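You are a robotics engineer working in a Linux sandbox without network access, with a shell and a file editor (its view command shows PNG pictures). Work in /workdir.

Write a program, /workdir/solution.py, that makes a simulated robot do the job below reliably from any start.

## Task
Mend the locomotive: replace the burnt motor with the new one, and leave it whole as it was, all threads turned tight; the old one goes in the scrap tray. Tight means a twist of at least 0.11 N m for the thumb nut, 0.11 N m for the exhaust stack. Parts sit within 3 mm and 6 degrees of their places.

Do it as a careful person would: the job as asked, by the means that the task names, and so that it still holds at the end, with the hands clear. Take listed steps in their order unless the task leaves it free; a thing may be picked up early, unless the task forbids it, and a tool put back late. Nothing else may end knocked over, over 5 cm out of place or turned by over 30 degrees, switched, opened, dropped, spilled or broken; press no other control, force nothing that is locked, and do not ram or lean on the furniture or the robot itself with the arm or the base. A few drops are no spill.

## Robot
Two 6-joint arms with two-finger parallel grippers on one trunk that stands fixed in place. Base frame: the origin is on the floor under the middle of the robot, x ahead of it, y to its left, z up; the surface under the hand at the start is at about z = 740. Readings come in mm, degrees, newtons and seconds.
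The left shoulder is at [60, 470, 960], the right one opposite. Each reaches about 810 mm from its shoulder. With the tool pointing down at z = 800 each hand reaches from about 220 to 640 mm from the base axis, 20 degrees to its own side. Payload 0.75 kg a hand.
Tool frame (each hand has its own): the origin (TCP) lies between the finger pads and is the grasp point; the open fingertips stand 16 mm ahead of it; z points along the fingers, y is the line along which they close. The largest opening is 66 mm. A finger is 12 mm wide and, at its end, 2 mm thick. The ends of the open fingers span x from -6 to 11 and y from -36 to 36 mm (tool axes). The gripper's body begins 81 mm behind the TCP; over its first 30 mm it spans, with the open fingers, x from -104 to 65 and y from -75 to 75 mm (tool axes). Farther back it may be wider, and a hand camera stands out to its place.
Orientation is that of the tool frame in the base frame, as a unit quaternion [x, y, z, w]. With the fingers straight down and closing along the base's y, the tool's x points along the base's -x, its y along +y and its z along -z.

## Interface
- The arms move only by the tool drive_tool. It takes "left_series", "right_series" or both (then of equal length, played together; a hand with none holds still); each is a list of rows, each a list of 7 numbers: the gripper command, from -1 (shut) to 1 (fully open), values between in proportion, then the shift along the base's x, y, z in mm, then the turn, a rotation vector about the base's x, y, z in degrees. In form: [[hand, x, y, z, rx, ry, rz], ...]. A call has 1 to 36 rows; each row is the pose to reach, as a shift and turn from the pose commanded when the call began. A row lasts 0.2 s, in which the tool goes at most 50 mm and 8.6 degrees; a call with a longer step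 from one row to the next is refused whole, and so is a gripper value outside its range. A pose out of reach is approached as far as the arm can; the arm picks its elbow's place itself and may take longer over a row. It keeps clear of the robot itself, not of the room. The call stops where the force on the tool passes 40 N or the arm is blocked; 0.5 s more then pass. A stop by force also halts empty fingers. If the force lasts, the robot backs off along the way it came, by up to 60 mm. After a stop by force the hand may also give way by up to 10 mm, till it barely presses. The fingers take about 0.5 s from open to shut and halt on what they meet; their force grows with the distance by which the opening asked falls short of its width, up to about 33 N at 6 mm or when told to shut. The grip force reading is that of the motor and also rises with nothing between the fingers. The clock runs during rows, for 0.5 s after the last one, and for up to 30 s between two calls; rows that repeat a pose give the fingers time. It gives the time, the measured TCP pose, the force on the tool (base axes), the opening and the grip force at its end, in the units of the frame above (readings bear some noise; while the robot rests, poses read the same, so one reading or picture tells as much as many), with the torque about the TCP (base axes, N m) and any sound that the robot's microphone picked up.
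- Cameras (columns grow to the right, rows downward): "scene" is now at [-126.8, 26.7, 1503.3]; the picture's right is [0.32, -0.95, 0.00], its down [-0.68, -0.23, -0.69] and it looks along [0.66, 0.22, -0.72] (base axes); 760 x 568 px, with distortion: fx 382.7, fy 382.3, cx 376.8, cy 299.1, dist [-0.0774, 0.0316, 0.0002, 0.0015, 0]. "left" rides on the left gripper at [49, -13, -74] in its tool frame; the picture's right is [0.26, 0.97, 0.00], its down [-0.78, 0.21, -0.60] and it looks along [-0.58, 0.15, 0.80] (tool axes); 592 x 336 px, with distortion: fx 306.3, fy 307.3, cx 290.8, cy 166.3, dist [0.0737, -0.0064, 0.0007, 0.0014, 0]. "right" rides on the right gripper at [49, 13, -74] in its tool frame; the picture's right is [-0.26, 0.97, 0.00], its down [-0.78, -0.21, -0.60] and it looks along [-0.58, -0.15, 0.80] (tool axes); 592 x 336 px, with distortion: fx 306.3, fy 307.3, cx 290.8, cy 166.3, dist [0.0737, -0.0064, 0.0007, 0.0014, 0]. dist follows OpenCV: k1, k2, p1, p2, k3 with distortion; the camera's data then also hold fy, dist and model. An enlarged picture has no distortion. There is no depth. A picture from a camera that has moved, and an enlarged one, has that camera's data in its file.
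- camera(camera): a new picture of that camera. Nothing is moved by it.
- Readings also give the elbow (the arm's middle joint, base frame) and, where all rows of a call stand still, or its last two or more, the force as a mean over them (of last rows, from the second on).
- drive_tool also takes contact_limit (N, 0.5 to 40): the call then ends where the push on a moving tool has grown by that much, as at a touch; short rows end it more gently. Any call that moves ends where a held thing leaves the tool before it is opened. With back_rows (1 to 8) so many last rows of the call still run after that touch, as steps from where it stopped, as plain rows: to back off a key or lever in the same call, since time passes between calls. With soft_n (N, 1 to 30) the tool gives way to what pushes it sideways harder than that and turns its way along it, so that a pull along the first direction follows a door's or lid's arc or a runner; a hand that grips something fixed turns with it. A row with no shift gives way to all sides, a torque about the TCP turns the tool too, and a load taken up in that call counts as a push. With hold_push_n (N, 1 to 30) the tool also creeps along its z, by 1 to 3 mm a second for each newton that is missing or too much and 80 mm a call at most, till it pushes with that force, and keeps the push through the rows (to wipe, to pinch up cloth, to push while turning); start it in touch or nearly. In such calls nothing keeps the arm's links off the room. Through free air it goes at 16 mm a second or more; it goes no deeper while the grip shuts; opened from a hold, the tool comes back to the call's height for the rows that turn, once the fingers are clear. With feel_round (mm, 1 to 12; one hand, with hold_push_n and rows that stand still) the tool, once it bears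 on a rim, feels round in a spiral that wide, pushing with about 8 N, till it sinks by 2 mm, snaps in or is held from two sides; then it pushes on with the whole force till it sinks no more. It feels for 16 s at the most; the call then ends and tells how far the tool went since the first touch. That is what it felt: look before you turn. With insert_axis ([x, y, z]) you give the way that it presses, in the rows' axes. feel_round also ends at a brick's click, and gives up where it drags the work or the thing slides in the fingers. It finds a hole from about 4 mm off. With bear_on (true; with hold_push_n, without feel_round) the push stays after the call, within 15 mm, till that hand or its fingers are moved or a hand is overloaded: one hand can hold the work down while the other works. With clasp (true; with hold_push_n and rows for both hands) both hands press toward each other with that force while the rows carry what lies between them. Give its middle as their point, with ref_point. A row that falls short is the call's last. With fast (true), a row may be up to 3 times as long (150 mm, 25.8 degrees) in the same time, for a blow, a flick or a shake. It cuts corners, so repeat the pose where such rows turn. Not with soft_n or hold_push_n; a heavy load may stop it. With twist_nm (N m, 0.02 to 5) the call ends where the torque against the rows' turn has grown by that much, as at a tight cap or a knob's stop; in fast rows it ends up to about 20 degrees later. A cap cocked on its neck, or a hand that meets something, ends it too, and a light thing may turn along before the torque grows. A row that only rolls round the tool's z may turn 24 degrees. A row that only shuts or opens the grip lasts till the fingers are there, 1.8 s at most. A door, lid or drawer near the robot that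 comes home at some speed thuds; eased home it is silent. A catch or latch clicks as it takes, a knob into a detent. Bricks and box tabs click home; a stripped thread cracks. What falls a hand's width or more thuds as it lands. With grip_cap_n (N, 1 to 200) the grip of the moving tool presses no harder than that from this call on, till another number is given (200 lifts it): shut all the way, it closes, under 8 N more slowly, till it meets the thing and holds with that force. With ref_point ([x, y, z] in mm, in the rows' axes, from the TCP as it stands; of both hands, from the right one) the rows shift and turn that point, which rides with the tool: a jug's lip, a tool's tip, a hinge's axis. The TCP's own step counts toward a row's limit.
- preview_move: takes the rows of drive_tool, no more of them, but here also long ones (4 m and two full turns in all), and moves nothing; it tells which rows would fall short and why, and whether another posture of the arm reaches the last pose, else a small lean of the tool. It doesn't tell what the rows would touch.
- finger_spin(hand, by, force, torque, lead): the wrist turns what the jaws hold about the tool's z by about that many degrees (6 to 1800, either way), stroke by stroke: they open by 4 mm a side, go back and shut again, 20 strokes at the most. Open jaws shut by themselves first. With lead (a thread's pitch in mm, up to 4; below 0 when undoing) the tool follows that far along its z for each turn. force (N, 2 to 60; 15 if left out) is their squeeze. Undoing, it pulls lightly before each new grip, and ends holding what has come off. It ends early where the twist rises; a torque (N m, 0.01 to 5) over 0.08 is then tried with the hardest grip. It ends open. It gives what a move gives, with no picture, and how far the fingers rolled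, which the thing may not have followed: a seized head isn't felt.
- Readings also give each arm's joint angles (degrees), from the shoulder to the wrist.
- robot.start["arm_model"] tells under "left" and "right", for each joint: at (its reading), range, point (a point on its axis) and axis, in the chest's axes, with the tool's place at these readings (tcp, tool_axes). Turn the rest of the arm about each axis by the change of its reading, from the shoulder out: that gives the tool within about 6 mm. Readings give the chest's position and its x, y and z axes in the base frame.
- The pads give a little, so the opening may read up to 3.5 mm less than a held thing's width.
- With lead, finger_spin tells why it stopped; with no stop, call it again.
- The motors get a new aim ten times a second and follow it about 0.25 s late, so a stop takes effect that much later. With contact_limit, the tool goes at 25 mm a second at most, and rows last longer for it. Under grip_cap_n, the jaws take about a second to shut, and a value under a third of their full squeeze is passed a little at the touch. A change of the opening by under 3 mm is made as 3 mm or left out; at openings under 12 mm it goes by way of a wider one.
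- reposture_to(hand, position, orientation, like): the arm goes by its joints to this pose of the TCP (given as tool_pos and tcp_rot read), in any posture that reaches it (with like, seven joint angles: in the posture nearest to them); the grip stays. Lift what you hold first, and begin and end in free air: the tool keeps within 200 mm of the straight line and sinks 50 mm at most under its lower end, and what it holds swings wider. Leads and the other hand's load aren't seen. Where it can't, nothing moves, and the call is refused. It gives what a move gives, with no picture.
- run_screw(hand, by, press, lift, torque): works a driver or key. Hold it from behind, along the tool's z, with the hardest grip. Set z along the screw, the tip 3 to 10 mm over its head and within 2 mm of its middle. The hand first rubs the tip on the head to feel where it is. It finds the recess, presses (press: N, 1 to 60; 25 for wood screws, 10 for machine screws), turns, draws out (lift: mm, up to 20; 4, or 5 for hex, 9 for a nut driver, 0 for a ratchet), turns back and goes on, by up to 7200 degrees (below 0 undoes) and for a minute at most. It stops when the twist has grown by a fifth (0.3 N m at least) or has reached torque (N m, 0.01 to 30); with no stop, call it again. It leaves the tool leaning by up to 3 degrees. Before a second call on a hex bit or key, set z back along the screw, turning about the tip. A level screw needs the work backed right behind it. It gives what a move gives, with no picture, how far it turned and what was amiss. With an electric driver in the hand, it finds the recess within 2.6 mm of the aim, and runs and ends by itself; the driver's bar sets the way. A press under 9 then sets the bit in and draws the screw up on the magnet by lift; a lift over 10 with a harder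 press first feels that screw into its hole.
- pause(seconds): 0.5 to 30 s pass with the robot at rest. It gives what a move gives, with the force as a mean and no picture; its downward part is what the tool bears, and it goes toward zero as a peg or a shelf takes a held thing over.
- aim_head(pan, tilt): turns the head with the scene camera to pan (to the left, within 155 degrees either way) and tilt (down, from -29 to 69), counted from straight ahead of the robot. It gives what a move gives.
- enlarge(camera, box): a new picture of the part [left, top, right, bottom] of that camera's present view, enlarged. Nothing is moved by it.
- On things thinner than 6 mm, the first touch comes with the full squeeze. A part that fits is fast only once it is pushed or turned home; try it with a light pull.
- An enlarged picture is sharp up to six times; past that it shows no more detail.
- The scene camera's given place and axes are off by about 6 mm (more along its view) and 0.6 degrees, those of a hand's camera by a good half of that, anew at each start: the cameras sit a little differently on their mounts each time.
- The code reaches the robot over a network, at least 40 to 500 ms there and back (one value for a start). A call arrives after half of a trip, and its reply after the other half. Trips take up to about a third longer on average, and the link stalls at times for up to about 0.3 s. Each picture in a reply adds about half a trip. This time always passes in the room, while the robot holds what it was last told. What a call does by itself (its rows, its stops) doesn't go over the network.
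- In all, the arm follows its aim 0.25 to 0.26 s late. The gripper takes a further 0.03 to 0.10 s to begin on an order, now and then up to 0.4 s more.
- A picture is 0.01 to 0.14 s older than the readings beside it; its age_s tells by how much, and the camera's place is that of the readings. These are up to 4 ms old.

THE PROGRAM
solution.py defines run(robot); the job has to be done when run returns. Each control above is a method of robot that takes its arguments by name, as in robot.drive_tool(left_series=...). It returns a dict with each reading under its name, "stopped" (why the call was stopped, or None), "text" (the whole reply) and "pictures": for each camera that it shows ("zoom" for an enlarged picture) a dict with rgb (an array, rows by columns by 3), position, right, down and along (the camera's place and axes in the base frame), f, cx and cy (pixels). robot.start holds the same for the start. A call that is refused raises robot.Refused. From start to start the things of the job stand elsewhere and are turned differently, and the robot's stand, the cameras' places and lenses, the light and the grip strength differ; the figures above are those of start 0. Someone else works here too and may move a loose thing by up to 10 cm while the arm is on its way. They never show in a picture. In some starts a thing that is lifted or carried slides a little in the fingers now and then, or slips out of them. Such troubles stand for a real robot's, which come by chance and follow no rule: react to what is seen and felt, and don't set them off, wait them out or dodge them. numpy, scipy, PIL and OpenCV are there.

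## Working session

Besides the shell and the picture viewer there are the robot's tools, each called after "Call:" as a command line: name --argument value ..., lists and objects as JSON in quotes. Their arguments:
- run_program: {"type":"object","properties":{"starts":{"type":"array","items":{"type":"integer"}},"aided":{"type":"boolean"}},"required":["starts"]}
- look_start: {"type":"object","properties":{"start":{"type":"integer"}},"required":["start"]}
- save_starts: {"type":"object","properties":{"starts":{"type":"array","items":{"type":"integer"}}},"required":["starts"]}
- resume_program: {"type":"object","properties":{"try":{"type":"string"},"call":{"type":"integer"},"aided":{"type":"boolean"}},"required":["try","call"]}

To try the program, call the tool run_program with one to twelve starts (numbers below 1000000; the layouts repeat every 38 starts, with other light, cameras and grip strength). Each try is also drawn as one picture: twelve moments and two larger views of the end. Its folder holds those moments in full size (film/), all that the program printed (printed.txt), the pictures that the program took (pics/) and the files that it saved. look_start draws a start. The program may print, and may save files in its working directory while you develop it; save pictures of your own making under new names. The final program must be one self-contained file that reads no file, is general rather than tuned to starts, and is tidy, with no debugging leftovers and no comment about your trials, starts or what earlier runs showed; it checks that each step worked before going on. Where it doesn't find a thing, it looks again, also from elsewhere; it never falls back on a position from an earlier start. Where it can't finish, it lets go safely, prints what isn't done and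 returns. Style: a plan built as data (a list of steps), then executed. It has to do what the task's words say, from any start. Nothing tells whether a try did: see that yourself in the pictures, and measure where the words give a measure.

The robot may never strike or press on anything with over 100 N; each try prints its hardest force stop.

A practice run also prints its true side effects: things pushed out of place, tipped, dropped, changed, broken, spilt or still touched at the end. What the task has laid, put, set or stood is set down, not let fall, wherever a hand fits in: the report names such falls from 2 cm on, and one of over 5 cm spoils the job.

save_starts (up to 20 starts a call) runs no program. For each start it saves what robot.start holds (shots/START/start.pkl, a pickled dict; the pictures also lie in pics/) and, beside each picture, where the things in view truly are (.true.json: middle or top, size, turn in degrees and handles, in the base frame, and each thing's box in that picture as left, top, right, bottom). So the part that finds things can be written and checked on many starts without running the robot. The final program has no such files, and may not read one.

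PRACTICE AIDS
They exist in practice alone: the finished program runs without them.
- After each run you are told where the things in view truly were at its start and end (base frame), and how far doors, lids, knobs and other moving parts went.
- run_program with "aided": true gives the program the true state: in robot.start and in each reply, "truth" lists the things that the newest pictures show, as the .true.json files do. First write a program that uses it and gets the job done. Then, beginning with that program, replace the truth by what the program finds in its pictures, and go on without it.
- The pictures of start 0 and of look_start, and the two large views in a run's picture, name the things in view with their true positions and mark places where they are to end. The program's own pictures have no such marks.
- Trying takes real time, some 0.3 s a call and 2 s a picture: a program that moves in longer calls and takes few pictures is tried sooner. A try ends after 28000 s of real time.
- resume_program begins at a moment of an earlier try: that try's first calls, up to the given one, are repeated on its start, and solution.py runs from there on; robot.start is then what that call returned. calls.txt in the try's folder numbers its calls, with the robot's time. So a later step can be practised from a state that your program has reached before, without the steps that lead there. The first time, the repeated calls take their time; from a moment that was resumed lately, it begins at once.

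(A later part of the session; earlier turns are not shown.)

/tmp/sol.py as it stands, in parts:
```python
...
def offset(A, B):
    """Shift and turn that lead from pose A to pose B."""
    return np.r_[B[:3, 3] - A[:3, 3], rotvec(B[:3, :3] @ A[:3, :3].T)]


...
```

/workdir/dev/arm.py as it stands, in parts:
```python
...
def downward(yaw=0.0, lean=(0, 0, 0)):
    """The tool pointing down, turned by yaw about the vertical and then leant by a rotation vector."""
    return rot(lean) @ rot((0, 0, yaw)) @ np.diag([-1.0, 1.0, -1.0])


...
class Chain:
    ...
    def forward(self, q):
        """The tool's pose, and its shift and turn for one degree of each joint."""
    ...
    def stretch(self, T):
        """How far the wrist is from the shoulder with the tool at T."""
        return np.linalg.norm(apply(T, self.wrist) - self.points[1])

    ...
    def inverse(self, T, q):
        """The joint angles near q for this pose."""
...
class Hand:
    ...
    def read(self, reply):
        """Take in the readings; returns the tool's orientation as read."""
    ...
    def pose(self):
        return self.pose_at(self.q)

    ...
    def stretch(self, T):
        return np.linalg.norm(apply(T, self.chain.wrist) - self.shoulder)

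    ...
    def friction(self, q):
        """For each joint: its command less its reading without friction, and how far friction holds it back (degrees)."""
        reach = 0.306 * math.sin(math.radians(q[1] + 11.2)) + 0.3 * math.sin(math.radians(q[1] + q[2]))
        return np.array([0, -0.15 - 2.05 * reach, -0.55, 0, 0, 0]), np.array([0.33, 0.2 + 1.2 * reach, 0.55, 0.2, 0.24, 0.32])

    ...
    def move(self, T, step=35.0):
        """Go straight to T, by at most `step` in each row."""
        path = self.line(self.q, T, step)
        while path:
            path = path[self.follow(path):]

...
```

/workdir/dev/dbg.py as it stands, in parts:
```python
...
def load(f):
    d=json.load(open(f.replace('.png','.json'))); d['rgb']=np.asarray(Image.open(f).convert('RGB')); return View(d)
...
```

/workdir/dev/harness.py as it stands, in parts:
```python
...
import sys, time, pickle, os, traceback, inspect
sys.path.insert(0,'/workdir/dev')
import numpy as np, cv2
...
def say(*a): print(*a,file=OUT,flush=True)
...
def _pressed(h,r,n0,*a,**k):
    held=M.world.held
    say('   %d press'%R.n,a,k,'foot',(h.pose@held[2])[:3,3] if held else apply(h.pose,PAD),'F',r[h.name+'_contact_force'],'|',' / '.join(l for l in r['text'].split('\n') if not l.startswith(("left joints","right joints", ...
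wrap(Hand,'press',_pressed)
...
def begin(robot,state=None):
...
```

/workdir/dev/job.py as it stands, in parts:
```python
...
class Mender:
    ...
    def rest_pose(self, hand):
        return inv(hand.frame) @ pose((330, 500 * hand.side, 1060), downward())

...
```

```bash
cd /workdir; grep -n -B1 -A1 reposture runs/043_start13/calls.txt | sed -n 1,12p | cut -c1-330; cat > solution.py <<'EOF'
import sys; sys.path.insert(0,'/workdir/dev')
from harness import *
@guarded
def run(robot):
    R,M=begin(robot); rng=np.random.default_rng(1); LOG=[]
    for h in M.hands: h.move(M.rest_pose(h))
    for h,p in ((M.hands[0],(435,30,990)),(M.hands[1],(385,-130,990))):
        T=pose(p,downward(-40*h.side))
        while h.stretch(T)>590: T=pose((-.6,.8*h.side,0))@T
        h.move(T); say(h.name,h.stretch(T),h.q)
        c=h.q+h.friction(h.q)[0]; c0=c.copy()
        for k in range(90):
            if k:
                step=rng.choice([0,.1,.25,.6,1.2],6)*rng.choice([-1,1],6)*(rng.random(6)<.7)
                if k%10>5: step=last*rng.random(6)
                if k%10==9: step*=0
                step=np.where(np.abs(c+step-c0)>2,-step,step); last=step; c=c+step
            G=h.chain.forward(c)[0]
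            r=R.reposture_to(hand=h.name,position=G[:3,3].tolist(),like=np.insert(c,2,0).tolist(),orientation=Rotation.from_matrix(G[:3,:3]).as_quat().tolist())
            h.read(r); LOG.append((h.name,c.copy(),h.q.copy(),r['time'],r[h.name+'_contact_force'],r[h.name+'_moment']))
            if k<2: say(r['text'])
        h.aim=G[:3,:3]; h.move(M.rest_pose(h))
    pickle.dump(LOG,open('log.pkl','wb'))
EOF
```

```text
1-1 2.3 s drive_tool
2:2 3.3 s reposture_to
3-3 6.4 s drive_tool
4:4 7.4 s reposture_to
5-5 8.6 s aim_head
--
20-20 34.1 s drive_tool
21:21 35.1 s reposture_to
22-22 36.0 s drive_tool
--
30-30 50.7 s drive_tool
31:31 51.7 s reposture_to
```

Call:
run_program --starts '[1,5,12,13]' --aided true

```text
start 1: the program ran to its end; ended at 210 s after 186 calls; force stops 0; side effects: none; picture: runs/044_start1/film.png
truly, at the start (base frame, mm): new motor middle [445.0, 337.0, 774.0], turned 40.0 degrees; engine bonnet middle [435.0, 27.0, 825.0], turned -90.0 degrees; locomotive cab middle [435.0, 123.0, 846.0], turned -90.0 degrees; exhaust stack middle [435.0, -31.0, 872.0], turned -90.0 degrees; scrap tray top [485.0, -235.0, 756.0], turned 90.0 degrees; locomotive chassis middle [435.0, 55.0, 814.0], turned -90.0 degrees; locomotive project board middle [400.0, 55.0, 760.0], turned -90.0 degrees; scrap tray middle [485.0, -235.0, 763.0], turned -90.0 degrees; locomotive leaflet middle [700.0, 65.0, 873.0], turned -86.0 degrees
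truly, at the end (base frame, mm): new motor middle [445.0, 337.0, 774.0], turned 40.0 degrees; engine bonnet middle [435.0, 27.0, 825.0], turned -90.0 degrees; locomotive cab middle [435.0, 123.0, 846.0], turned -90.0 degrees; exhaust stack middle [435.0, -31.0, 872.0], turned -90.0 degrees; scrap tray top [485.0, -235.0, 756.0], turned 90.0 degrees; duster middle [530.0, 613.0, 757.0], its own corners [[550.0, 625.0, 741.0], [598.0, 683.0, 741.0], [525.0, 665.0, 743.0], [504.0, 510.0, 742.0]], 33% lying open; green t-shirt middle [601.0, -547.0, 776.0], its own corners (two of the hem, then the upper outer ends) [[681.0, -550.0, 743.0], [606.0, -569.0, 741.0], [583.0, -447.0, 741.0], [661.0, -618.0, 743.0]], the middle of its top edge [508.0, -493.0, 742.0], 17% lying open; scrap tray middle [485.0, -235.0, 763.0], turned -90.0 degrees

start 5: the program ran to its end; ended at 179 s after 186 calls; force stops 0; side effects: none; picture: runs/044_start5/film.png
truly, at the start (base frame, mm): new motor middle [355.0, 214.0, 774.0], turned -90.0 degrees; engine bonnet middle [385.0, -73.0, 825.0], turned -90.0 degrees; locomotive cab middle [385.0, 23.0, 846.0], turned -90.0 degrees; exhaust stack middle [385.0, -131.0, 872.0], turned -90.0 degrees; scrap tray top [435.0, -335.0, 756.0], turned 90.0 degrees; locomotive chassis middle [385.0, -45.0, 814.0], turned -90.0 degrees; locomotive project board middle [350.0, -45.0, 760.0], turned -90.0 degrees; scrap tray middle [435.0, -335.0, 763.0], turned -90.0 degrees; locomotive leaflet middle [662.0, -25.0, 873.0], turned -91.0 degrees
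truly, at the end (base frame, mm): new motor middle [355.0, 214.0, 774.0], turned -90.0 degrees; engine bonnet middle [385.0, -73.0, 825.0], turned -90.0 degrees; locomotive cab middle [385.0, 23.0, 846.0], turned -90.0 degrees; exhaust stack middle [385.0, -131.0, 872.0], turned -90.0 degrees; scrap tray top [435.0, -335.0, 756.0], turned 90.0 degrees; duster middle [480.0, 513.0, 757.0], its own corners [[500.0, 525.0, 741.0], [548.0, 583.0, 741.0], [475.0, 565.0, 743.0], [454.0, 410.0, 742.0]], 33% lying open; scrap tray middle [435.0, -335.0, 763.0], turned -90.0 degrees; green t-shirt middle [551.0, -647.0, 776.0], its own corners (two of the hem, then the upper outer ends) [[631.0, -650.0, 743.0], [556.0, -669.0, 741.0], [533.0, -547.0, 741.0], [611.0, -718.0, 743.0]], the middle of its top edge [458.0, -593.0, 742.0], 17% lying open

start 12: the program ran to its end; ended at 179 s after 186 calls; force stops 0; side effects: none; picture: runs/044_start12/film.png
truly, at the start (base frame, mm): new motor middle [479.0, 236.0, 774.0], turned 152.0 degrees; engine bonnet middle [435.0, -23.0, 825.0], turned -90.0 degrees; locomotive cab middle [435.0, 73.0, 846.0], turned -90.0 degrees; exhaust stack middle [435.0, -81.0, 872.0], turned -90.0 degrees; scrap tray top [485.0, -285.0, 756.0], turned 90.0 degrees; locomotive chassis middle [435.0, 5.0, 814.0], turned -90.0 degrees; locomotive project board middle [400.0, 5.0, 760.0], turned -90.0 degrees; scrap tray middle [485.0, -285.0, 763.0], turned -90.0 degrees; locomotive leaflet middle [706.0, 7.0, 873.0], turned -95.0 degrees
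truly, at the end (base frame, mm): new motor middle [479.0, 236.0, 774.0], turned 152.0 degrees; engine bonnet middle [435.0, -23.0, 825.0], turned -90.0 degrees; locomotive cab middle [435.0, 73.0, 846.0], turned -90.0 degrees; exhaust stack middle [435.0, -81.0, 872.0], turned -90.0 degrees; scrap tray top [485.0, -285.0, 756.0], turned 90.0 degrees; duster middle [530.0, 563.0, 757.0], its own corners [[550.0, 575.0, 741.0], [598.0, 633.0, 741.0], [525.0, 615.0, 743.0], [504.0, 460.0, 742.0]], 33% lying open; scrap tray middle [485.0, -285.0, 763.0], turned -90.0 degrees; green t-shirt middle [601.0, -597.0, 776.0], its own corners (two of the hem, then the upper outer ends) [[681.0, -600.0, 743.0], [606.0, -619.0, 741.0], [583.0, -497.0, 741.0], [661.0, -668.0, 743.0]], the middle of its top edge [508.0, -543.0, 742.0], 17% lying open

start 13: the program ran to its end; ended at 188 s after 186 calls; force stops 0; side effects: none; picture: runs/044_start13/film.png
truly, at the start (base frame, mm): new motor middle [372.0, 261.0, 774.0], turned -70.0 degrees; engine bonnet middle [435.0, 27.0, 825.0], turned -90.0 degrees; locomotive cab middle [435.0, 123.0, 846.0], turned -90.0 degrees; exhaust stack middle [435.0, -31.0, 872.0], turned -90.0 degrees; scrap tray top [485.0, -235.0, 756.0], turned 90.0 degrees; locomotive chassis middle [435.0, 55.0, 814.0], turned -90.0 degrees; locomotive project board middle [400.0, 55.0, 760.0], turned -90.0 degrees; scrap tray middle [485.0, -235.0, 763.0], turned -90.0 degrees
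truly, at the end (base frame, mm): new motor middle [372.0, 261.0, 774.0], turned -70.0 degrees; engine bonnet middle [435.0, 27.0, 825.0], turned -90.0 degrees; locomotive cab middle [435.0, 123.0, 846.0], turned -90.0 degrees; exhaust stack middle [435.0, -31.0, 872.0], turned -90.0 degrees; scrap tray top [485.0, -235.0, 756.0], turned 90.0 degrees; duster middle [530.0, 613.0, 757.0], its own corners [[550.0, 625.0, 741.0], [598.0, 683.0, 741.0], [525.0, 665.0, 743.0], [504.0, 510.0, 742.0]], 33% lying open; green t-shirt middle [601.0, -547.0, 776.0], its own corners (two of the hem, then the upper outer ends) [[681.0, -550.0, 743.0], [606.0, -569.0, 741.0], [583.0, -447.0, 741.0], [661.0, -618.0, 743.0]], the middle of its top edge [508.0, -493.0, 742.0], 17% lying open; scrap tray middle [485.0, -235.0, 763.0], turned -90.0 degrees
```

```bash
cd /workdir; head -30 runs/044_start1/out.txt | cut -c1-250; cat > /tmp/an.py <<'EOF'
import pickle,numpy as np,matplotlib
matplotlib.use('Agg'); import matplotlib.pyplot as P
EOF
python /tmp/an.py 2>&1 | tail -1; python - <<'EOF'
import pickle,numpy as np
np.set_printoptions(precision=2,suppress=True,linewidth=220,sign=' ',floatmode='fixed')
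L=pickle.load(open('/workdir/runs/044_start1/log.pkl','rb'))
for a,b in zip(L[:45],L[1:46]):
    print('%.1f'%(b[3]-a[3]),'dc',b[1]-a[1],'went',b[2]-a[2],'slack',b[1]-b[2])
EOF
```

```text
left 589.8499427311245 [49.3 43.  37.5 -0.2 99.7  9.3]
time: 11.1
left_tool_pos: [415.1, 57.9, 988.5]
left_tcp_rot: [0.342, 0.94, 0.003, -0.001]
left_contact_force: [5.2, -7.3, 3.6]
left_moment: [0.08, 0.08, 0.06]
left_finger_gap: 66.0
left_grasp_force: 0.1
left_joint angles: [49.3, 43.4, 0.0, 36.7, -0.2, 100.1, 9.3]
left_elbow: [222.9, 281.1, 1137.0]
right_tool_pos: [327.3, -495.8, 1058.5]
right_tcp_rot: [-0.001, 1.0, 0.009, -0.007]
right_contact_force: [-3.5, 1.6, -2.6]
right_moment: [-0.05, 0.02, -0.08]
right_finger_gap: 66.0
right_grasp_force: 0.1
right_joint angles: [-6.2, -16.5, 0.0, 107.7, 0.9, 89.8, -6.3]
right_elbow: [32.0, -467.0, 1265.1]
chest position: [0.1, -0.1, 959.9]
chest axes: [[1.0, 0.0, 0.0], [0.0, 1.0, 0.0], [0.0, 0.0, 1.0]]
head pan, tilt: [-5.3, 44.8]
time: 12.2
left_tool_pos: [418.2, 59.1, 985.1]
left_tcp_rot: [0.34, 0.94, 0.009, 0.004]
left_contact_force: [7.1, -7.5, 1.0]
left_moment: [0.02, 0.12, 0.07]
left_finger_gap: 66.0
left_grasp_force: 0.0
left_joint angles: [49.3, 43.4, 0.0, 37.4, -1.1, 99.3, 9.3]
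left_elbow: [222.9, 281.1, 1137.0]
ModuleNotFoundError: No module named 'matplotlib'
1.1 dc [ 0.00  0.25 -0.60 -1.20  0.00  0.00] went [-0.01 -0.01  0.68 -0.89 -0.83  0.03] slack [-0.01 -1.35 -1.08 -0.26  0.38 -0.04]
1.0 dc [-1.20 -0.10  0.00 -0.60  0.00  0.00] went [-1.03 -0.01 -0.69 -0.65  0.33 -0.13] slack [-0.18 -1.44 -0.39 -0.21  0.05  0.10]
1.0 dc [ 0.60 -1.20  0.00  0.00 -0.10  0.00] went [ 0.15 -0.66  0.20 -0.13 -0.27  0.01] slack [ 0.27 -1.98 -0.59 -0.07  0.22  0.09]
1.1 dc [-0.25  0.00  0.00  0.25  1.20  0.00] went [ 0.07 -0.07  0.07 -0.00  1.41  0.02] slack [-0.05 -1.91 -0.65  0.18  0.00  0.07]
1.0 dc [ 0.00  0.00  0.00  0.00  0.00  0.60] went [-0.03 -0.00 -0.04  0.09 -0.32  0.20] slack [-0.02 -1.91 -0.62  0.09  0.32  0.46]
1.0 dc [ 0.00  0.00  0.00  0.00  0.00  0.55] went [ 0.00 -0.02  0.05  0.00 -0.00  0.89] slack [-0.02 -1.89 -0.67  0.09  0.32  0.13]
1.1 dc [ 0.00  0.00  0.00  0.00  0.00  0.23] went [ 0.02 -0.09 -0.33  0.01  0.67  0.11] slack [-0.04 -1.80 -0.34  0.08 -0.35  0.25]
1.0 dc [ 0.00  0.00  0.00  0.00  0.00  0.18] went [ 0.00  0.02 -0.09  0.30 -0.05  0.20] slack [-0.04 -1.81 -0.25 -0.22 -0.29  0.23]
1.1 dc [ 0.00  0.00  0.00  0.00  0.00  0.00] went [ 0.00 -0.06  0.20 -0.20 -0.25  0.04] slack [-0.04 -1.76 -0.45 -0.02 -0.05  0.19]
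1.0 dc [ 0.00  1.20  1.20  0.60  0.00 -0.60] went [-0.02  0.08  1.29  0.58 -0.24 -0.18] slack [-0.03 -0.63 -0.54 -0.00  0.19 -0.23]
1.1 dc [ 0.00  0.25  0.10  0.00 -1.20  0.00] went [-0.01  0.26  0.32 -0.01 -1.28 -0.05] slack [-0.02 -0.65 -0.76  0.01  0.28 -0.19]
1.1 dc [-0.60  0.00  1.20 -0.10  1.20  0.00] went [-0.24  0.06  0.92 -0.07  1.07 -0.02] slack [-0.38 -0.70 -0.49 -0.02  0.41 -0.17]
1.0 dc [ 1.20 -0.10  0.00  1.20  0.00 -0.60] went [ 0.61  0.02  0.10  0.96  0.10 -0.31] slack [ 0.21 -0.82 -0.58  0.22  0.31 -0.45]
1.0 dc [ 0.00  0.60  0.00 -0.25  0.00 -0.10] went [ 0.10  0.20  0.02  0.04  0.13 -0.44] slack [ 0.11 -0.42 -0.60 -0.07  0.18 -0.12]
1.1 dc [-0.25 -0.10 -1.20 -0.60  0.00  0.00] went [-0.04  0.14 -0.97 -0.48  0.20 -0.01] slack [-0.09 -0.66 -0.83 -0.19 -0.02 -0.11]
1.1 dc [-0.01 -0.02 -0.81 -0.34  0.00  0.00] went [ 0.02  0.34 -1.25 -0.65  0.27  0.08] slack [-0.12 -1.02 -0.38  0.11 -0.28 -0.19]
1.1 dc [-0.01 -0.01 -0.54 -0.29  0.00  0.00] went [-0.01  0.03 -0.12 -0.01 -0.22 -0.00] slack [-0.13 -1.07 -0.80 -0.17 -0.06 -0.19]
1.0 dc [-0.00 -0.01 -0.09 -0.11  0.00  0.00] went [-0.02 -0.04 -0.28 -0.14  0.24 -0.02] slack [-0.11 -1.04 -0.61 -0.15 -0.30 -0.16]
1.1 dc [ 0.00  0.00  0.00  0.00  0.00  0.00] went [-0.01 -0.00 -0.03 -0.00 -0.01 -0.01] slack [-0.10 -1.04 -0.57 -0.14 -0.28 -0.15]
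1.0 dc [-1.20 -1.20  0.00  0.00  0.00  0.00] went [-1.22  0.04 -0.43 -0.05 -0.04 -0.02] slack [-0.08 -2.28 -0.14 -0.10 -0.25 -0.13]
1.0 dc [ 0.00  0.00 -0.25  0.00 -1.20  0.00] went [-0.01 -0.16 -0.10 -0.05 -0.72 -0.00] slack [-0.07 -2.12 -0.29 -0.05 -0.72 -0.13]
1.1 dc [ 0.00 -0.10  0.00 -0.25  0.25  0.25] went [ 0.00  0.05 -0.15 -0.03 -0.20 -0.00] slack [-0.07 -2.27 -0.15 -0.27 -0.27  0.12]
1.1 dc [ 0.25  0.60 -0.25  0.10  0.00  0.10] went [-0.00  0.04  0.60 -0.00 -0.80  0.01] slack [ 0.18 -1.70 -0.99 -0.17  0.53  0.21]
1.1 dc [-0.10 -0.10  0.00  0.00  0.00  0.00] went [ 0.01 -0.07  0.12  0.00 -0.08  0.00] slack [ 0.07 -1.74 -1.11 -0.17  0.62  0.21]
1.0 dc [-0.10  0.60  1.20  0.00 -0.60  1.20] went [-0.02 -0.01  0.18 -0.22  0.16  1.14] slack [-0.01 -1.13 -0.09  0.05 -0.15  0.27]
1.2 dc [-0.08  0.03  0.99  0.00 -0.55 -0.80] went [ 0.01  0.05  0.60  0.01 -0.21 -0.32] slack [-0.10 -1.15  0.30  0.04 -0.49 -0.21]
1.1 dc [-0.06  0.03  0.35  0.00 -0.45 -0.78] went [ 0.00  0.05  0.50 -0.01 -0.67 -0.83] slack [-0.16 -1.17  0.15  0.05 -0.28 -0.17]
1.0 dc [-0.05  0.01  0.10  0.00 -0.43 -0.75] went [-0.05  0.01  0.08  0.06 -0.32 -0.50] slack [-0.16 -1.17  0.17 -0.01 -0.38 -0.41]
1.0 dc [ 0.00  0.00  0.00  0.00  0.00  0.00] went [-0.00 -0.01  0.46  0.05 -0.29 -0.32] slack [-0.16 -1.16 -0.29 -0.06 -0.09 -0.09]
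1.1 dc [ 0.10  0.60 -0.25 -0.25  0.25  0.25] went [ 0.01 -0.01  0.07 -0.19 -0.00  0.05] slack [-0.07 -0.55 -0.61 -0.12  0.17  0.11]
1.0 dc [ 0.00  0.25  0.10  1.20  0.00 -0.60] went [ 0.01  0.33 -0.18  0.95  0.29 -0.21] slack [-0.09 -0.63 -0.33  0.14 -0.13 -0.28]
1.1 dc [ 0.10  0.00  0.10  0.00  0.60 -0.25] went [-0.03  0.14  0.24  0.19  0.55 -0.26] slack [ 0.04 -0.77 -0.46 -0.05 -0.07 -0.27]
1.1 dc [ 0.25  0.00  0.10  0.00  0.00  0.00] went [ 0.01  0.04  0.11 -0.03 -0.25  0.00] slack [ 0.28 -0.80 -0.47 -0.03  0.18 -0.27]
1.1 dc [ 0.00  0.00  0.00  0.60 -0.60  1.20] went [ 0.00 -0.01  0.15  0.34 -0.54  0.51] slack [ 0.28 -0.79 -0.62  0.23  0.12  0.42]
1.1 dc [-0.10 -1.20 -1.20 -0.25  0.10  0.00] went [ 0.01 -0.06 -1.30  0.09  0.57  0.01] slack [ 0.17 -1.93 -0.52 -0.11 -0.35  0.41]
1.0 dc [-0.01 -0.38 -0.31 -0.19  0.04  0.00] went [ 0.04 -0.04 -0.19 -0.10 -0.18  0.35] slack [ 0.12 -2.26 -0.63 -0.20 -0.13  0.07]
1.0 dc [-0.00 -0.16 -0.16 -0.08  0.02  0.00] went [-0.03 -0.08 -0.24 -0.05  0.08 -0.02] slack [ 0.15 -2.34 -0.56 -0.23 -0.19  0.09]
1.1 dc [-0.00 -0.14 -0.12 -0.05  0.02  0.00] went [ 0.01 -0.20 -0.04 -0.10  0.05 -0.00] slack [ 0.14 -2.28 -0.64 -0.18 -0.22  0.09]
1.0 dc [ 0.00  0.00  0.00  0.00  0.00  0.00] went [ 0.01 -0.04 -0.00 -0.03 -0.00  0.00] slack [ 0.13 -2.24 -0.64 -0.16 -0.22  0.09]
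1.2 dc [ 0.60  0.00  0.10  0.00  0.00 -0.25] went [ 0.50 -0.43  0.33 -0.13 -0.36  0.04] slack [ 0.23 -1.82 -0.87 -0.03  0.14 -0.20]
1.1 dc [ 0.00  0.00  0.00  0.00  0.00  0.00] went [ 0.04 -0.03 -0.03 -0.04  0.16 -0.09] slack [ 0.19 -1.79 -0.84  0.02 -0.02 -0.12]
1.0 dc [ 0.00 -1.20  0.10 -0.10 -0.10 -1.20] went [ 0.00 -0.87 -0.11 -0.02 -0.18 -1.05] slack [ 0.18 -2.12 -0.62 -0.07  0.06 -0.27]
1.1 dc [-0.25  0.10  1.20  0.00  0.60  0.00] went [ 0.03 -0.07  0.15 -0.08  0.92 -0.05] slack [-0.09 -1.95  0.43  0.01 -0.26 -0.22]
1.1 dc [-0.25  1.20  0.00  1.20 -0.25  1.20] went [-0.01  0.08  0.72  0.97 -0.02  0.66] slack [-0.33 -0.83 -0.29  0.24 -0.49  0.31]
1.1 dc [ 0.00 -0.60 -1.20  0.00  0.25  0.00] went [-0.07 -0.03 -1.02  0.30  0.20 -0.01] slack [-0.27 -1.40 -0.46 -0.07 -0.44  0.32]
```

```bash
cd /workdir; cat > solution.py <<'EOF'
import sys; sys.path.insert(0,'/workdir/dev')
from harness import *
@guarded
def run(robot):
    R,M=begin(robot); rng=np.random.default_rng(1); LOG=[]
    for h in M.hands: h.move(M.rest_pose(h))
    for h,p in ((M.hands[0],(435,30,990)),(M.hands[1],(385,-130,990))):
        T=pose(p,downward(-40*h.side))
        while h.stretch(T)>590: T=pose((-.6,.8*h.side,0))@T
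        h.move(T); say(h.name,h.stretch(T),h.q)
        c=h.q+h.friction(h.q)[0]; c0=c.copy(); G=h.chain.forward(c)[0]
        R.reposture_to(hand=h.name,position=G[:3,3].tolist(),like=np.insert(c,2,0).tolist(),orientation=Rotation.from_matrix(G[:3,:3]).as_quat().tolist())
        steps=[]
        for j in (4,3): steps+=[np.eye(6)[j]*s for s in [.1]*8+[-.1]*10+[.3,.3,-.3,-.3]]
        steps+=[np.eye(6)[2]*s for s in [.3]*6+[-.3]*6]
        for k in range(70):
            step=rng.choice([0,.1,.25,.6,1.2],6)*rng.choice([-1,1],6)*(rng.random(6)<.7)
            if k%10>5: step=last*rng.random(6)
            if k%10==9: step*=0
            step=np.where(np.abs(c0+sum(steps)+step-c0)>2,-step,step); last=step; steps.append(step)
        for step in steps:
            c=c+step; N=h.chain.forward(c)[0]
            r=R.drive_tool(**{h.name+'_series':[[1,*map(float,offset(G,N))]]}); G=N
            h.read(r); LOG.append((h.name,c.copy(),h.q.copy(),r['time'],r[h.name+'_contact_force'],r[h.name+'_moment']))
        h.aim=G[:3,:3]; h.move(M.rest_pose(h))
    pickle.dump(LOG,open('log.pkl','wb'))
EOF
```

```text
(no output)
```

Call:
run_program --starts '[1,5]' --aided true

```text
start 1: the program ran to its end; ended at 289 s after 260 calls; force stops 0; side effects: none; picture: runs/045_start1/film.png
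truly, at the start (base frame, mm): new motor middle [445.0, 337.0, 774.0], turned 40.0 degrees; engine bonnet middle [435.0, 27.0, 825.0], turned -90.0 degrees; locomotive cab middle [435.0, 123.0, 846.0], turned -90.0 degrees; exhaust stack middle [435.0, -31.0, 872.0], turned -90.0 degrees; scrap tray top [485.0, -235.0, 756.0], turned 90.0 degrees; locomotive chassis middle [435.0, 55.0, 814.0], turned -90.0 degrees; locomotive project board middle [400.0, 55.0, 760.0], turned -90.0 degrees; scrap tray middle [485.0, -235.0, 763.0], turned -90.0 degrees; locomotive leaflet middle [700.0, 65.0, 873.0], turned -86.0 degrees
truly, at the end (base frame, mm): new motor middle [445.0, 337.0, 774.0], turned 40.0 degrees; engine bonnet middle [435.0, 27.0, 825.0], turned -90.0 degrees; locomotive cab middle [435.0, 123.0, 846.0], turned -90.0 degrees; exhaust stack middle [435.0, -31.0, 872.0], turned -90.0 degrees; scrap tray top [485.0, -235.0, 756.0], turned 90.0 degrees; duster middle [530.0, 613.0, 757.0], its own corners [[550.0, 625.0, 741.0], [598.0, 683.0, 741.0], [525.0, 665.0, 743.0], [504.0, 510.0, 742.0]], 33% lying open; green t-shirt middle [601.0, -547.0, 776.0], its own corners (two of the hem, then the upper outer ends) [[681.0, -550.0, 743.0], [606.0, -569.0, 741.0], [583.0, -447.0, 741.0], [661.0, -618.0, 743.0]], the middle of its top edge [508.0, -493.0, 742.0], 17% lying open; scrap tray middle [485.0, -235.0, 763.0], turned -90.0 degrees

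start 5: the program ran to its end; ended at 246 s after 260 calls; force stops 0; side effects: none; picture: runs/045_start5/film.png
truly, at the start (base frame, mm): new motor middle [355.0, 214.0, 774.0], turned -90.0 degrees; engine bonnet middle [385.0, -73.0, 825.0], turned -90.0 degrees; locomotive cab middle [385.0, 23.0, 846.0], turned -90.0 degrees; exhaust stack middle [385.0, -131.0, 872.0], turned -90.0 degrees; scrap tray top [435.0, -335.0, 756.0], turned 90.0 degrees; locomotive chassis middle [385.0, -45.0, 814.0], turned -90.0 degrees; locomotive project board middle [350.0, -45.0, 760.0], turned -90.0 degrees; scrap tray middle [435.0, -335.0, 763.0], turned -90.0 degrees; locomotive leaflet middle [662.0, -25.0, 873.0], turned -91.0 degrees
truly, at the end (base frame, mm): new motor middle [355.0, 214.0, 774.0], turned -90.0 degrees; engine bonnet middle [385.0, -73.0, 825.0], turned -90.0 degrees; locomotive cab middle [385.0, 23.0, 846.0], turned -90.0 degrees; exhaust stack middle [385.0, -131.0, 872.0], turned -90.0 degrees; scrap tray top [435.0, -335.0, 756.0], turned 90.0 degrees; duster middle [480.0, 513.0, 757.0], its own corners [[500.0, 525.0, 741.0], [548.0, 583.0, 741.0], [475.0, 565.0, 743.0], [454.0, 410.0, 742.0]], 33% lying open; scrap tray middle [435.0, -335.0, 763.0], turned -90.0 degrees; green t-shirt middle [551.0, -647.0, 776.0], its own corners (two of the hem, then the upper outer ends) [[631.0, -650.0, 743.0], [556.0, -669.0, 741.0], [533.0, -547.0, 741.0], [611.0, -718.0, 743.0]], the middle of its top edge [458.0, -593.0, 742.0], 17% lying open
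```

```bash
cd /workdir; python - <<'EOF'
import pickle,numpy as np
np.set_printoptions(precision=2,suppress=True,linewidth=220,sign=' ',floatmode='fixed')
L=pickle.load(open('/workdir/runs/045_start1/log.pkl','rb'))
for a,b in zip(L[:95],L[1:96]):
    print('dc',(b[1]-a[1])[:5],'went',(b[2]-a[2])[:5],'slack',(b[1]-b[2])[:5])
EOF
```

```text
dc [ 0.00  0.00  0.00  0.00  0.10] went [-0.01 -0.03  0.74  0.01 -0.17] slack [ 0.00 -1.70 -1.12  0.01  0.48]
dc [ 0.00  0.00  0.00  0.00  0.10] went [ 0.00 -0.00 -0.05  0.01  0.28] slack [-0.00 -1.70 -1.08  0.00  0.30]
dc [ 0.00  0.00  0.00  0.00  0.10] went [ 0.00 -0.02 -0.01 -0.00  0.01] slack [-0.00 -1.68 -1.07  0.00  0.40]
dc [ 0.00  0.00  0.00  0.00  0.10] went [-0.00 -0.06 -0.29 -0.02  0.56] slack [ 0.00 -1.62 -0.78  0.03 -0.07]
dc [ 0.00  0.00  0.00  0.00  0.10] went [ 0.01 -0.02 -0.03  0.00 -0.00] slack [-0.00 -1.60 -0.75  0.03  0.03]
dc [ 0.00  0.00  0.00  0.00  0.10] went [-0.02  0.02 -0.08  0.05 -0.06] slack [ 0.01 -1.62 -0.67 -0.02  0.19]
dc [ 0.00  0.00  0.00  0.00  0.10] went [ 0.00 -0.01 -0.01 -0.00  0.00] slack [ 0.01 -1.61 -0.67 -0.02  0.29]
dc [ 0.00  0.00  0.00  0.00 -0.10] went [ 0.00 -0.01 -0.01 -0.00  0.00] slack [ 0.01 -1.61 -0.66 -0.02  0.19]
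dc [ 0.00  0.00  0.00  0.00 -0.10] went [-0.01 -0.04  0.05 -0.00 -0.02] slack [ 0.02 -1.57 -0.72 -0.02  0.11]
dc [ 0.00  0.00  0.00  0.00 -0.10] went [ 0.01 -0.05 -0.10  0.00  0.25] slack [ 0.01 -1.52 -0.62 -0.02 -0.23]
dc [ 0.00  0.00  0.00  0.00 -0.10] went [-0.00  0.02 -0.07 -0.00  0.02] slack [ 0.01 -1.53 -0.55 -0.02 -0.35]
dc [ 0.00  0.00  0.00  0.00 -0.10] went [-0.00 -0.02 -0.54 -0.02 -0.15] slack [ 0.01 -1.52 -0.01 -0.00 -0.31]
dc [ 0.00  0.00  0.00  0.00 -0.10] went [ 0.00  0.00  0.00  0.00  0.00] slack [ 0.01 -1.52 -0.01 -0.00 -0.41]
dc [ 0.00  0.00  0.00  0.00 -0.10] went [ 0.04  0.04  0.48 -0.02 -0.67] slack [-0.02 -1.56 -0.49  0.02  0.16]
dc [ 0.00  0.00  0.00  0.00 -0.10] went [-0.01 -0.04  0.09 -0.00 -0.05] slack [-0.02 -1.52 -0.58  0.02  0.11]
dc [ 0.00  0.00  0.00  0.00 -0.10] went [-0.01 -0.04 -0.03  0.03  0.18] slack [-0.01 -1.49 -0.55 -0.01 -0.17]
dc [ 0.00  0.00  0.00  0.00 -0.10] went [-0.02  0.00 -0.07 -0.03  0.01] slack [ 0.01 -1.49 -0.48  0.02 -0.28]
dc [ 0.00  0.00  0.00  0.00  0.30] went [ 0.02  0.06  0.08  0.01 -0.22] slack [-0.02 -1.55 -0.57  0.02  0.24]
dc [ 0.00  0.00  0.00  0.00  0.30] went [-0.01 -0.06  0.10 -0.01  0.63] slack [-0.00 -1.49 -0.66  0.03 -0.10]
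dc [ 0.00  0.00  0.00  0.00 -0.30] went [-0.03  0.00 -0.40 -0.10 -0.36] slack [ 0.03 -1.49 -0.26  0.13 -0.04]
dc [ 0.00  0.00  0.00  0.00 -0.30] went [-0.00 -0.05  0.12  0.03  0.00] slack [ 0.03 -1.45 -0.39  0.10 -0.34]
dc [ 0.00  0.00  0.00  0.10  0.00] went [ 0.02 -0.02 -0.16 -0.02  0.14] slack [ 0.01 -1.43 -0.23  0.23 -0.48]
dc [ 0.00  0.00  0.00  0.10  0.00] went [ 0.01  0.05 -0.15  0.10 -0.07] slack [ 0.00 -1.48 -0.08  0.23 -0.40]
dc [ 0.00  0.00  0.00  0.10  0.00] went [-0.01 -0.02  0.02  0.20 -0.01] slack [ 0.01 -1.46 -0.09  0.13 -0.39]
dc [ 0.00  0.00  0.00  0.10  0.00] went [-0.00  0.04 -0.05  0.05 -0.14] slack [ 0.01 -1.50 -0.04  0.18 -0.25]
dc [ 0.00  0.00  0.00  0.10  0.00] went [ 0.00 -0.03  0.64  0.23 -0.32] slack [ 0.01 -1.47 -0.69  0.05  0.07]
dc [ 0.00  0.00  0.00  0.10  0.00] went [-0.00 -0.01 -0.01  0.00  0.00] slack [ 0.01 -1.46 -0.68  0.15  0.07]
dc [ 0.00  0.00  0.00  0.10  0.00] went [-0.00 -0.01 -0.01  0.00  0.00] slack [ 0.01 -1.45 -0.68  0.25  0.07]
dc [ 0.00  0.00  0.00  0.10  0.00] went [ 0.01  0.04  0.10  0.03 -0.03] slack [ 0.00 -1.49 -0.77  0.32  0.10]
dc [ 0.00  0.00  0.00 -0.10  0.00] went [ 0.00 -0.07  0.13  0.00 -0.07] slack [-0.00 -1.42 -0.91  0.22  0.17]
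dc [ 0.00  0.00  0.00 -0.10  0.00] went [-0.00 -0.02 -0.01  0.00  0.01] slack [-0.00 -1.40 -0.90  0.12  0.16]
dc [ 0.00  0.00  0.00 -0.10  0.00] went [-0.00 -0.01 -0.01  0.00  0.00] slack [-0.00 -1.39 -0.89  0.02  0.16]
dc [ 0.00  0.00  0.00 -0.10  0.00] went [ 0.00 -0.03 -0.15  0.00  0.23] slack [-0.00 -1.36 -0.74 -0.08 -0.07]
dc [ 0.00  0.00  0.00 -0.10  0.00] went [-0.00  0.04 -0.19 -0.00  0.11] slack [-0.00 -1.40 -0.55 -0.18 -0.18]
dc [ 0.00  0.00  0.00 -0.10  0.00] went [-0.01 -0.01 -0.02 -0.00 -0.00] slack [ 0.00 -1.39 -0.53 -0.28 -0.18]
dc [ 0.00  0.00  0.00 -0.10  0.00] went [-0.01 -0.02 -0.29 -0.18  0.37] slack [ 0.02 -1.37 -0.24 -0.21 -0.55]
dc [ 0.00  0.00  0.00 -0.10  0.00] went [-0.01 -0.00 -0.02 -0.00 -0.01] slack [ 0.03 -1.37 -0.22 -0.30 -0.55]
dc [ 0.00  0.00  0.00 -0.10  0.00] went [ 0.00  0.01 -0.05 -0.03  0.02] slack [ 0.02 -1.38 -0.17 -0.38 -0.56]
dc [ 0.00  0.00  0.00 -0.10  0.00] went [-0.02 -0.01 -0.03 -0.47 -0.30] slack [ 0.04 -1.37 -0.14 -0.01 -0.26]
dc [ 0.00  0.00  0.00  0.30  0.00] went [ 0.03  0.05  0.35  0.23 -0.36] slack [ 0.01 -1.42 -0.50  0.06  0.11]
dc [ 0.00  0.00  0.00  0.30  0.00] went [-0.02 -0.03 -0.07  0.36  0.35] slack [ 0.03 -1.39 -0.42 -0.01 -0.25]
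dc [ 0.00  0.00  0.00 -0.30  0.00] went [-0.01  0.02 -0.30 -0.13  0.14] slack [ 0.04 -1.40 -0.12 -0.17 -0.39]
dc [ 0.00  0.00  0.00 -0.30  0.00] went [ 0.01 -0.02  0.04 -0.26 -0.00] slack [ 0.02 -1.38 -0.17 -0.22 -0.38]
dc [ 0.00  0.00  0.30  0.00  0.00] went [-0.00  0.03  0.34 -0.00 -0.37] slack [ 0.03 -1.40 -0.21 -0.22 -0.01]
dc [ 0.00  0.00  0.30  0.00  0.00] went [ 0.01 -0.05  0.58 -0.01 -0.10] slack [ 0.02 -1.35 -0.48 -0.20  0.09]
dc [ 0.00  0.00  0.30  0.00  0.00] went [ 0.01  0.05  0.06  0.01  0.06] slack [ 0.01 -1.41 -0.24 -0.21  0.03]
dc [ 0.00  0.00  0.30  0.00  0.00] went [-0.00  0.00  0.82 -0.06 -0.09] slack [ 0.01 -1.41 -0.76 -0.15  0.12]
dc [ 0.00  0.00  0.30  0.00  0.00] went [-0.02  0.01  0.01 -0.10  0.08] slack [ 0.03 -1.42 -0.47 -0.05  0.03]
dc [ 0.00  0.00  0.30  0.00  0.00] went [ 0.01 -0.01  0.20 -0.01  0.14] slack [ 0.03 -1.41 -0.38 -0.03 -0.11]
dc [ 0.00  0.00 -0.30  0.00  0.00] went [-0.02 -0.04  0.05  0.05 -0.04] slack [ 0.04 -1.37 -0.73 -0.08 -0.07]
dc [ 0.00  0.00 -0.30  0.00  0.00] went [ 0.01  0.03 -0.90 -0.03  0.49] slack [ 0.03 -1.40 -0.12 -0.05 -0.56]
dc [ 0.00  0.00 -0.30  0.00  0.00] went [-0.01 -0.01 -0.00  0.02 -0.18] slack [ 0.04 -1.39 -0.42 -0.07 -0.38]
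dc [ 0.00  0.00 -0.30  0.00  0.00] went [-0.01 -0.06 -0.26 -0.09 -0.21] slack [ 0.04 -1.32 -0.46  0.02 -0.17]
dc [ 0.00  0.00 -0.30  0.00  0.00] went [ 0.03 -0.01 -0.26  0.00  0.11] slack [ 0.02 -1.31 -0.50  0.02 -0.28]
dc [ 0.00  0.00 -0.30  0.00  0.00] went [ 0.01  0.00 -0.47 -0.03  0.05] slack [ 0.01 -1.31 -0.33  0.06 -0.33]
dc [ 0.00  0.25 -0.60 -1.20  0.00] went [-0.03 -0.03  0.03 -0.85 -0.45] slack [ 0.04 -1.03 -0.96 -0.29  0.12]
dc [-1.20 -0.10  0.00 -0.60  0.00] went [-1.03  0.06 -0.18 -0.63 -0.27] slack [-0.13 -1.19 -0.78 -0.26  0.40]
dc [ 0.60 -1.20  0.00  0.00 -0.10] went [ 0.13 -0.43 -0.14 -0.07  0.06] slack [ 0.33 -1.97 -0.64 -0.19  0.23]
dc [-0.25  0.00  0.00  0.25  1.20] went [ 0.10 -0.10  0.13 -0.01  1.14] slack [-0.02 -1.87 -0.77  0.07  0.30]
dc [ 0.00  0.00  0.00  0.00  0.00] went [-0.02  0.00 -0.18  0.02  0.09] slack [ 0.00 -1.87 -0.59  0.05  0.20]
dc [-0.60  0.10  0.00  0.00 -1.20] went [-0.19 -0.09 -0.12 -0.02 -0.76] slack [-0.41 -1.68 -0.47  0.07 -0.24]
dc [-0.50  0.01  0.00  0.00 -0.45] went [-0.48 -0.03  0.32 -0.01 -0.72] slack [-0.43 -1.64 -0.79  0.09  0.03]
dc [ 0.43  0.00  0.00  0.00 -0.24] went [-0.03  0.09 -0.06  0.08 -0.65] slack [ 0.04 -1.73 -0.73  0.01  0.44]
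dc [ 0.25  0.00  0.00  0.00 -0.11] went [ 0.01 -0.06  0.19  0.00 -0.13] slack [ 0.28 -1.67 -0.93  0.00  0.46]
dc [ 0.00  0.00  0.00  0.00  0.00] went [ 0.01 -0.01 -0.01  0.00  0.00] slack [ 0.27 -1.66 -0.92  0.00  0.46]
dc [ 0.00  0.25  0.10  0.00  1.20] went [ 0.03 -0.06  0.06 -0.01  1.61] slack [ 0.24 -1.35 -0.88  0.02  0.05]
dc [-0.60  0.00  1.20 -0.10  1.20] went [-0.05  0.04  0.63  0.01  0.96] slack [-0.31 -1.39 -0.31 -0.09  0.29]
dc [ 1.20 -0.10  0.00  1.20  0.00] went [ 0.61 -0.00 -0.01  1.01  0.39] slack [ 0.28 -1.48 -0.30  0.10 -0.11]
dc [ 0.00  0.60  0.00 -0.25  0.00] went [ 0.00  0.01  0.29  0.04 -0.40] slack [ 0.28 -0.90 -0.59 -0.20  0.29]
dc [-0.25 -0.10 -1.20 -0.60  0.00] went [ 0.03  0.35 -1.92 -0.66  0.51] slack [ 0.00 -1.34  0.13 -0.14 -0.22]
dc [-0.10  0.00  0.00  0.00  0.00] went [ 0.01  0.01  0.42 -0.19 -0.29] slack [-0.11 -1.35 -0.29  0.05  0.07]
dc [-0.00  0.00  0.00  0.00  0.00] went [-0.02 -0.03  0.05  0.02  0.31] slack [-0.09 -1.32 -0.34  0.03 -0.23]
dc [-0.00  0.00  0.00  0.00  0.00] went [-0.01 -0.00 -0.02 -0.00 -0.01] slack [-0.08 -1.32 -0.33  0.03 -0.22]
dc [-0.00  0.00  0.00  0.00  0.00] went [-0.01 -0.00 -0.02  0.00 -0.01] slack [-0.08 -1.32 -0.31  0.03 -0.22]
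dc [ 0.00  0.00  0.00  0.00  0.00] went [-0.00  0.02 -0.05  0.00  0.04] slack [-0.08 -1.34 -0.26  0.03 -0.26]
dc [ 0.00  0.00 -0.25  0.00 -1.20] went [ 0.03 -0.01 -0.02 -0.02 -1.25] slack [-0.10 -1.33 -0.49  0.04 -0.21]
dc [ 0.00 -0.10  0.00 -0.25  0.25] went [-0.04  0.03  0.25 -0.06 -0.42] slack [-0.06 -1.46 -0.74 -0.14  0.46]
dc [ 0.25  0.60 -0.25  0.10  0.00] went [ 0.04 -0.10 -0.36 -0.01  0.49] slack [ 0.15 -0.76 -0.63 -0.03 -0.03]
dc [-0.10 -0.10  0.00  0.00  0.00] went [-0.00  0.09 -0.35 -0.03  0.30] slack [ 0.05 -0.95 -0.28  0.00 -0.33]
dc [-0.10  0.60  1.20  0.00 -0.60] went [-0.01  0.87  0.77  0.05 -0.41] slack [-0.04 -1.23  0.14 -0.05 -0.52]
dc [ 1.20  0.10 -0.25  0.60  1.20] went [ 0.90  0.01  0.70  0.66  0.22] slack [ 0.26 -1.14 -0.80 -0.11  0.46]
dc [ 0.24  0.04 -0.14  0.26  0.15] went [ 0.22 -0.01 -0.22 -0.01  0.56] slack [ 0.29 -1.09 -0.72  0.16  0.04]
dc [ 0.12  0.02 -0.05  0.25  0.06] went [ 0.08 -0.00 -0.07  0.21  0.23] slack [ 0.33 -1.07 -0.70  0.21 -0.13]
dc [ 0.05  0.01 -0.05  0.04  0.04] went [ 0.09 -0.03 -0.11  0.02  0.00] slack [ 0.28 -1.02 -0.64  0.23 -0.09]
dc [ 0.00  0.00  0.00  0.00  0.00] went [-0.00  0.01 -0.04  0.02  0.01] slack [ 0.29 -1.03 -0.60  0.21 -0.10]
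dc [ 0.00  0.25  0.10  1.20  0.00] went [ 0.03  0.04 -0.06  1.34 -0.08] slack [ 0.26 -0.82 -0.43  0.08 -0.02]
dc [ 0.10  0.00  0.10  0.00  0.60] went [ 0.05  0.07 -0.08  0.05  0.56] slack [ 0.31 -0.89 -0.26  0.03  0.02]
dc [ 0.25  0.00  0.10  0.00  0.00] went [ 0.25 -0.02  0.40 -0.04 -0.30] slack [ 0.31 -0.88 -0.55  0.07  0.32]
dc [ 0.00  0.00  0.00  0.60 -0.60] went [ 0.04  0.03  0.32  0.61 -0.47] slack [ 0.26 -0.90 -0.88  0.06  0.19]
dc [-0.10 -1.20  1.20 -0.25  0.10] went [ 0.03  0.03  0.55  0.03  0.19] slack [ 0.13 -2.13 -0.23 -0.22  0.11]
dc [ 0.00  0.10  0.00  0.25 -1.20] went [-0.04 -0.14  0.64  0.04 -1.42] slack [ 0.18 -1.89 -0.87 -0.01  0.32]
dc [ 0.00  0.07  0.00  0.12 -0.57] went [ 0.02 -0.08 -0.16 -0.02  0.04] slack [ 0.16 -1.73 -0.71  0.14 -0.28]
dc [ 0.00  0.07  0.00  0.12 -0.02] went [ 0.03 -0.03 -0.06 -0.05 -0.04] slack [ 0.13 -1.63 -0.65  0.31 -0.27]
dc [ 0.00  0.06  0.00  0.08 -0.01] went [-0.02  0.04 -0.20  0.33 -0.32] slack [ 0.15 -1.61 -0.44  0.05  0.05]
dc [ 0.00  0.00  0.00  0.00  0.00] went [ 0.01 -0.01  0.01  0.00  0.01] slack [ 0.14 -1.60 -0.45  0.05  0.03]
```

```bash
cd /workdir; cat > solution.py <<'EOF'
import sys; sys.path.insert(0,'/workdir/dev')
from harness import *
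@guarded
def run(robot):
    R,M=begin(robot); rng=np.random.default_rng(1); LOG=[]
    for h in M.hands: h.move(M.rest_pose(h))
    for h,p in ((M.hands[0],(435,30,990)),):
        T=pose(p,downward(-40*h.side))
        while h.stretch(T)>590: T=pose((-.6,.8*h.side,0))@T
        h.move(T); say(h.name,h.stretch(T),h.q)
        c=h.q+h.friction(h.q)[0]; G=h.chain.forward(c)[0]
        R.reposture_to(hand=h.name,position=G[:3,3].tolist(),like=np.insert(c,2,0).tolist(),orientation=Rotation.from_matrix(G[:3,:3]).as_quat().tolist())
        r=(G[:3,3]-h.shoulder)*(1,1,0); r/=np.linalg.norm(r); t=np.cross((0,0,1),r); z=np.array([0,0,1.])
        steps=[r*s for s in [-.2]*20+[.2]*20]+[t*s for s in [.3]*6+[8,-8,8,-8,8,-8,2,2,2,2,-2,-2,-2,-2]]+[z*s for s in [-.5]*30+[-3]*4+[3]*8]
        for step in steps:
            G=pose(step)@G; c=h.chain.inverse(G,c)
            rep=R.drive_tool(**{h.name+'_series':[[1,*map(float,step),0,0,0]]})
            h.read(rep); LOG.append((h.name,c.copy(),h.q.copy(),rep['time'],step@np.array([r,t,z]).T,offset(G,h.chain.forward(h.q)[0])[:3]@np.array([r,t,z]).T))
        h.aim=G[:3,:3]; h.move(M.rest_pose(h))
    pickle.dump(LOG,open('log.pkl','wb'))
EOF
```

```text
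(no output)
```

Call:
run_program --starts '[1]' --aided true

```text
start 1: the program ran to its end; ended at 122 s after 107 calls; force stops 0; side effects: none; picture: runs/046_start1/film.png
truly, at the start (base frame, mm): new motor middle [445.0, 337.0, 774.0], turned 40.0 degrees; engine bonnet middle [435.0, 27.0, 825.0], turned -90.0 degrees; locomotive cab middle [435.0, 123.0, 846.0], turned -90.0 degrees; exhaust stack middle [435.0, -31.0, 872.0], turned -90.0 degrees; scrap tray top [485.0, -235.0, 756.0], turned 90.0 degrees; locomotive chassis middle [435.0, 55.0, 814.0], turned -90.0 degrees; locomotive project board middle [400.0, 55.0, 760.0], turned -90.0 degrees; scrap tray middle [485.0, -235.0, 763.0], turned -90.0 degrees; locomotive leaflet middle [700.0, 65.0, 873.0], turned -86.0 degrees
truly, at the end (base frame, mm): new motor middle [445.0, 337.0, 774.0], turned 40.0 degrees; engine bonnet middle [435.0, 27.0, 825.0], turned -90.0 degrees; locomotive cab middle [435.0, 123.0, 846.0], turned -90.0 degrees; exhaust stack middle [435.0, -31.0, 872.0], turned -90.0 degrees; scrap tray top [485.0, -235.0, 756.0], turned 90.0 degrees; duster middle [530.0, 613.0, 757.0], its own corners [[550.0, 625.0, 741.0], [598.0, 683.0, 741.0], [525.0, 665.0, 743.0], [504.0, 510.0, 742.0]], 33% lying open; green t-shirt middle [601.0, -547.0, 776.0], its own corners (two of the hem, then the upper outer ends) [[681.0, -550.0, 743.0], [606.0, -569.0, 741.0], [583.0, -447.0, 741.0], [661.0, -618.0, 743.0]], the middle of its top edge [508.0, -493.0, 742.0], 17% lying open; scrap tray middle [485.0, -235.0, 763.0], turned -90.0 degrees
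```

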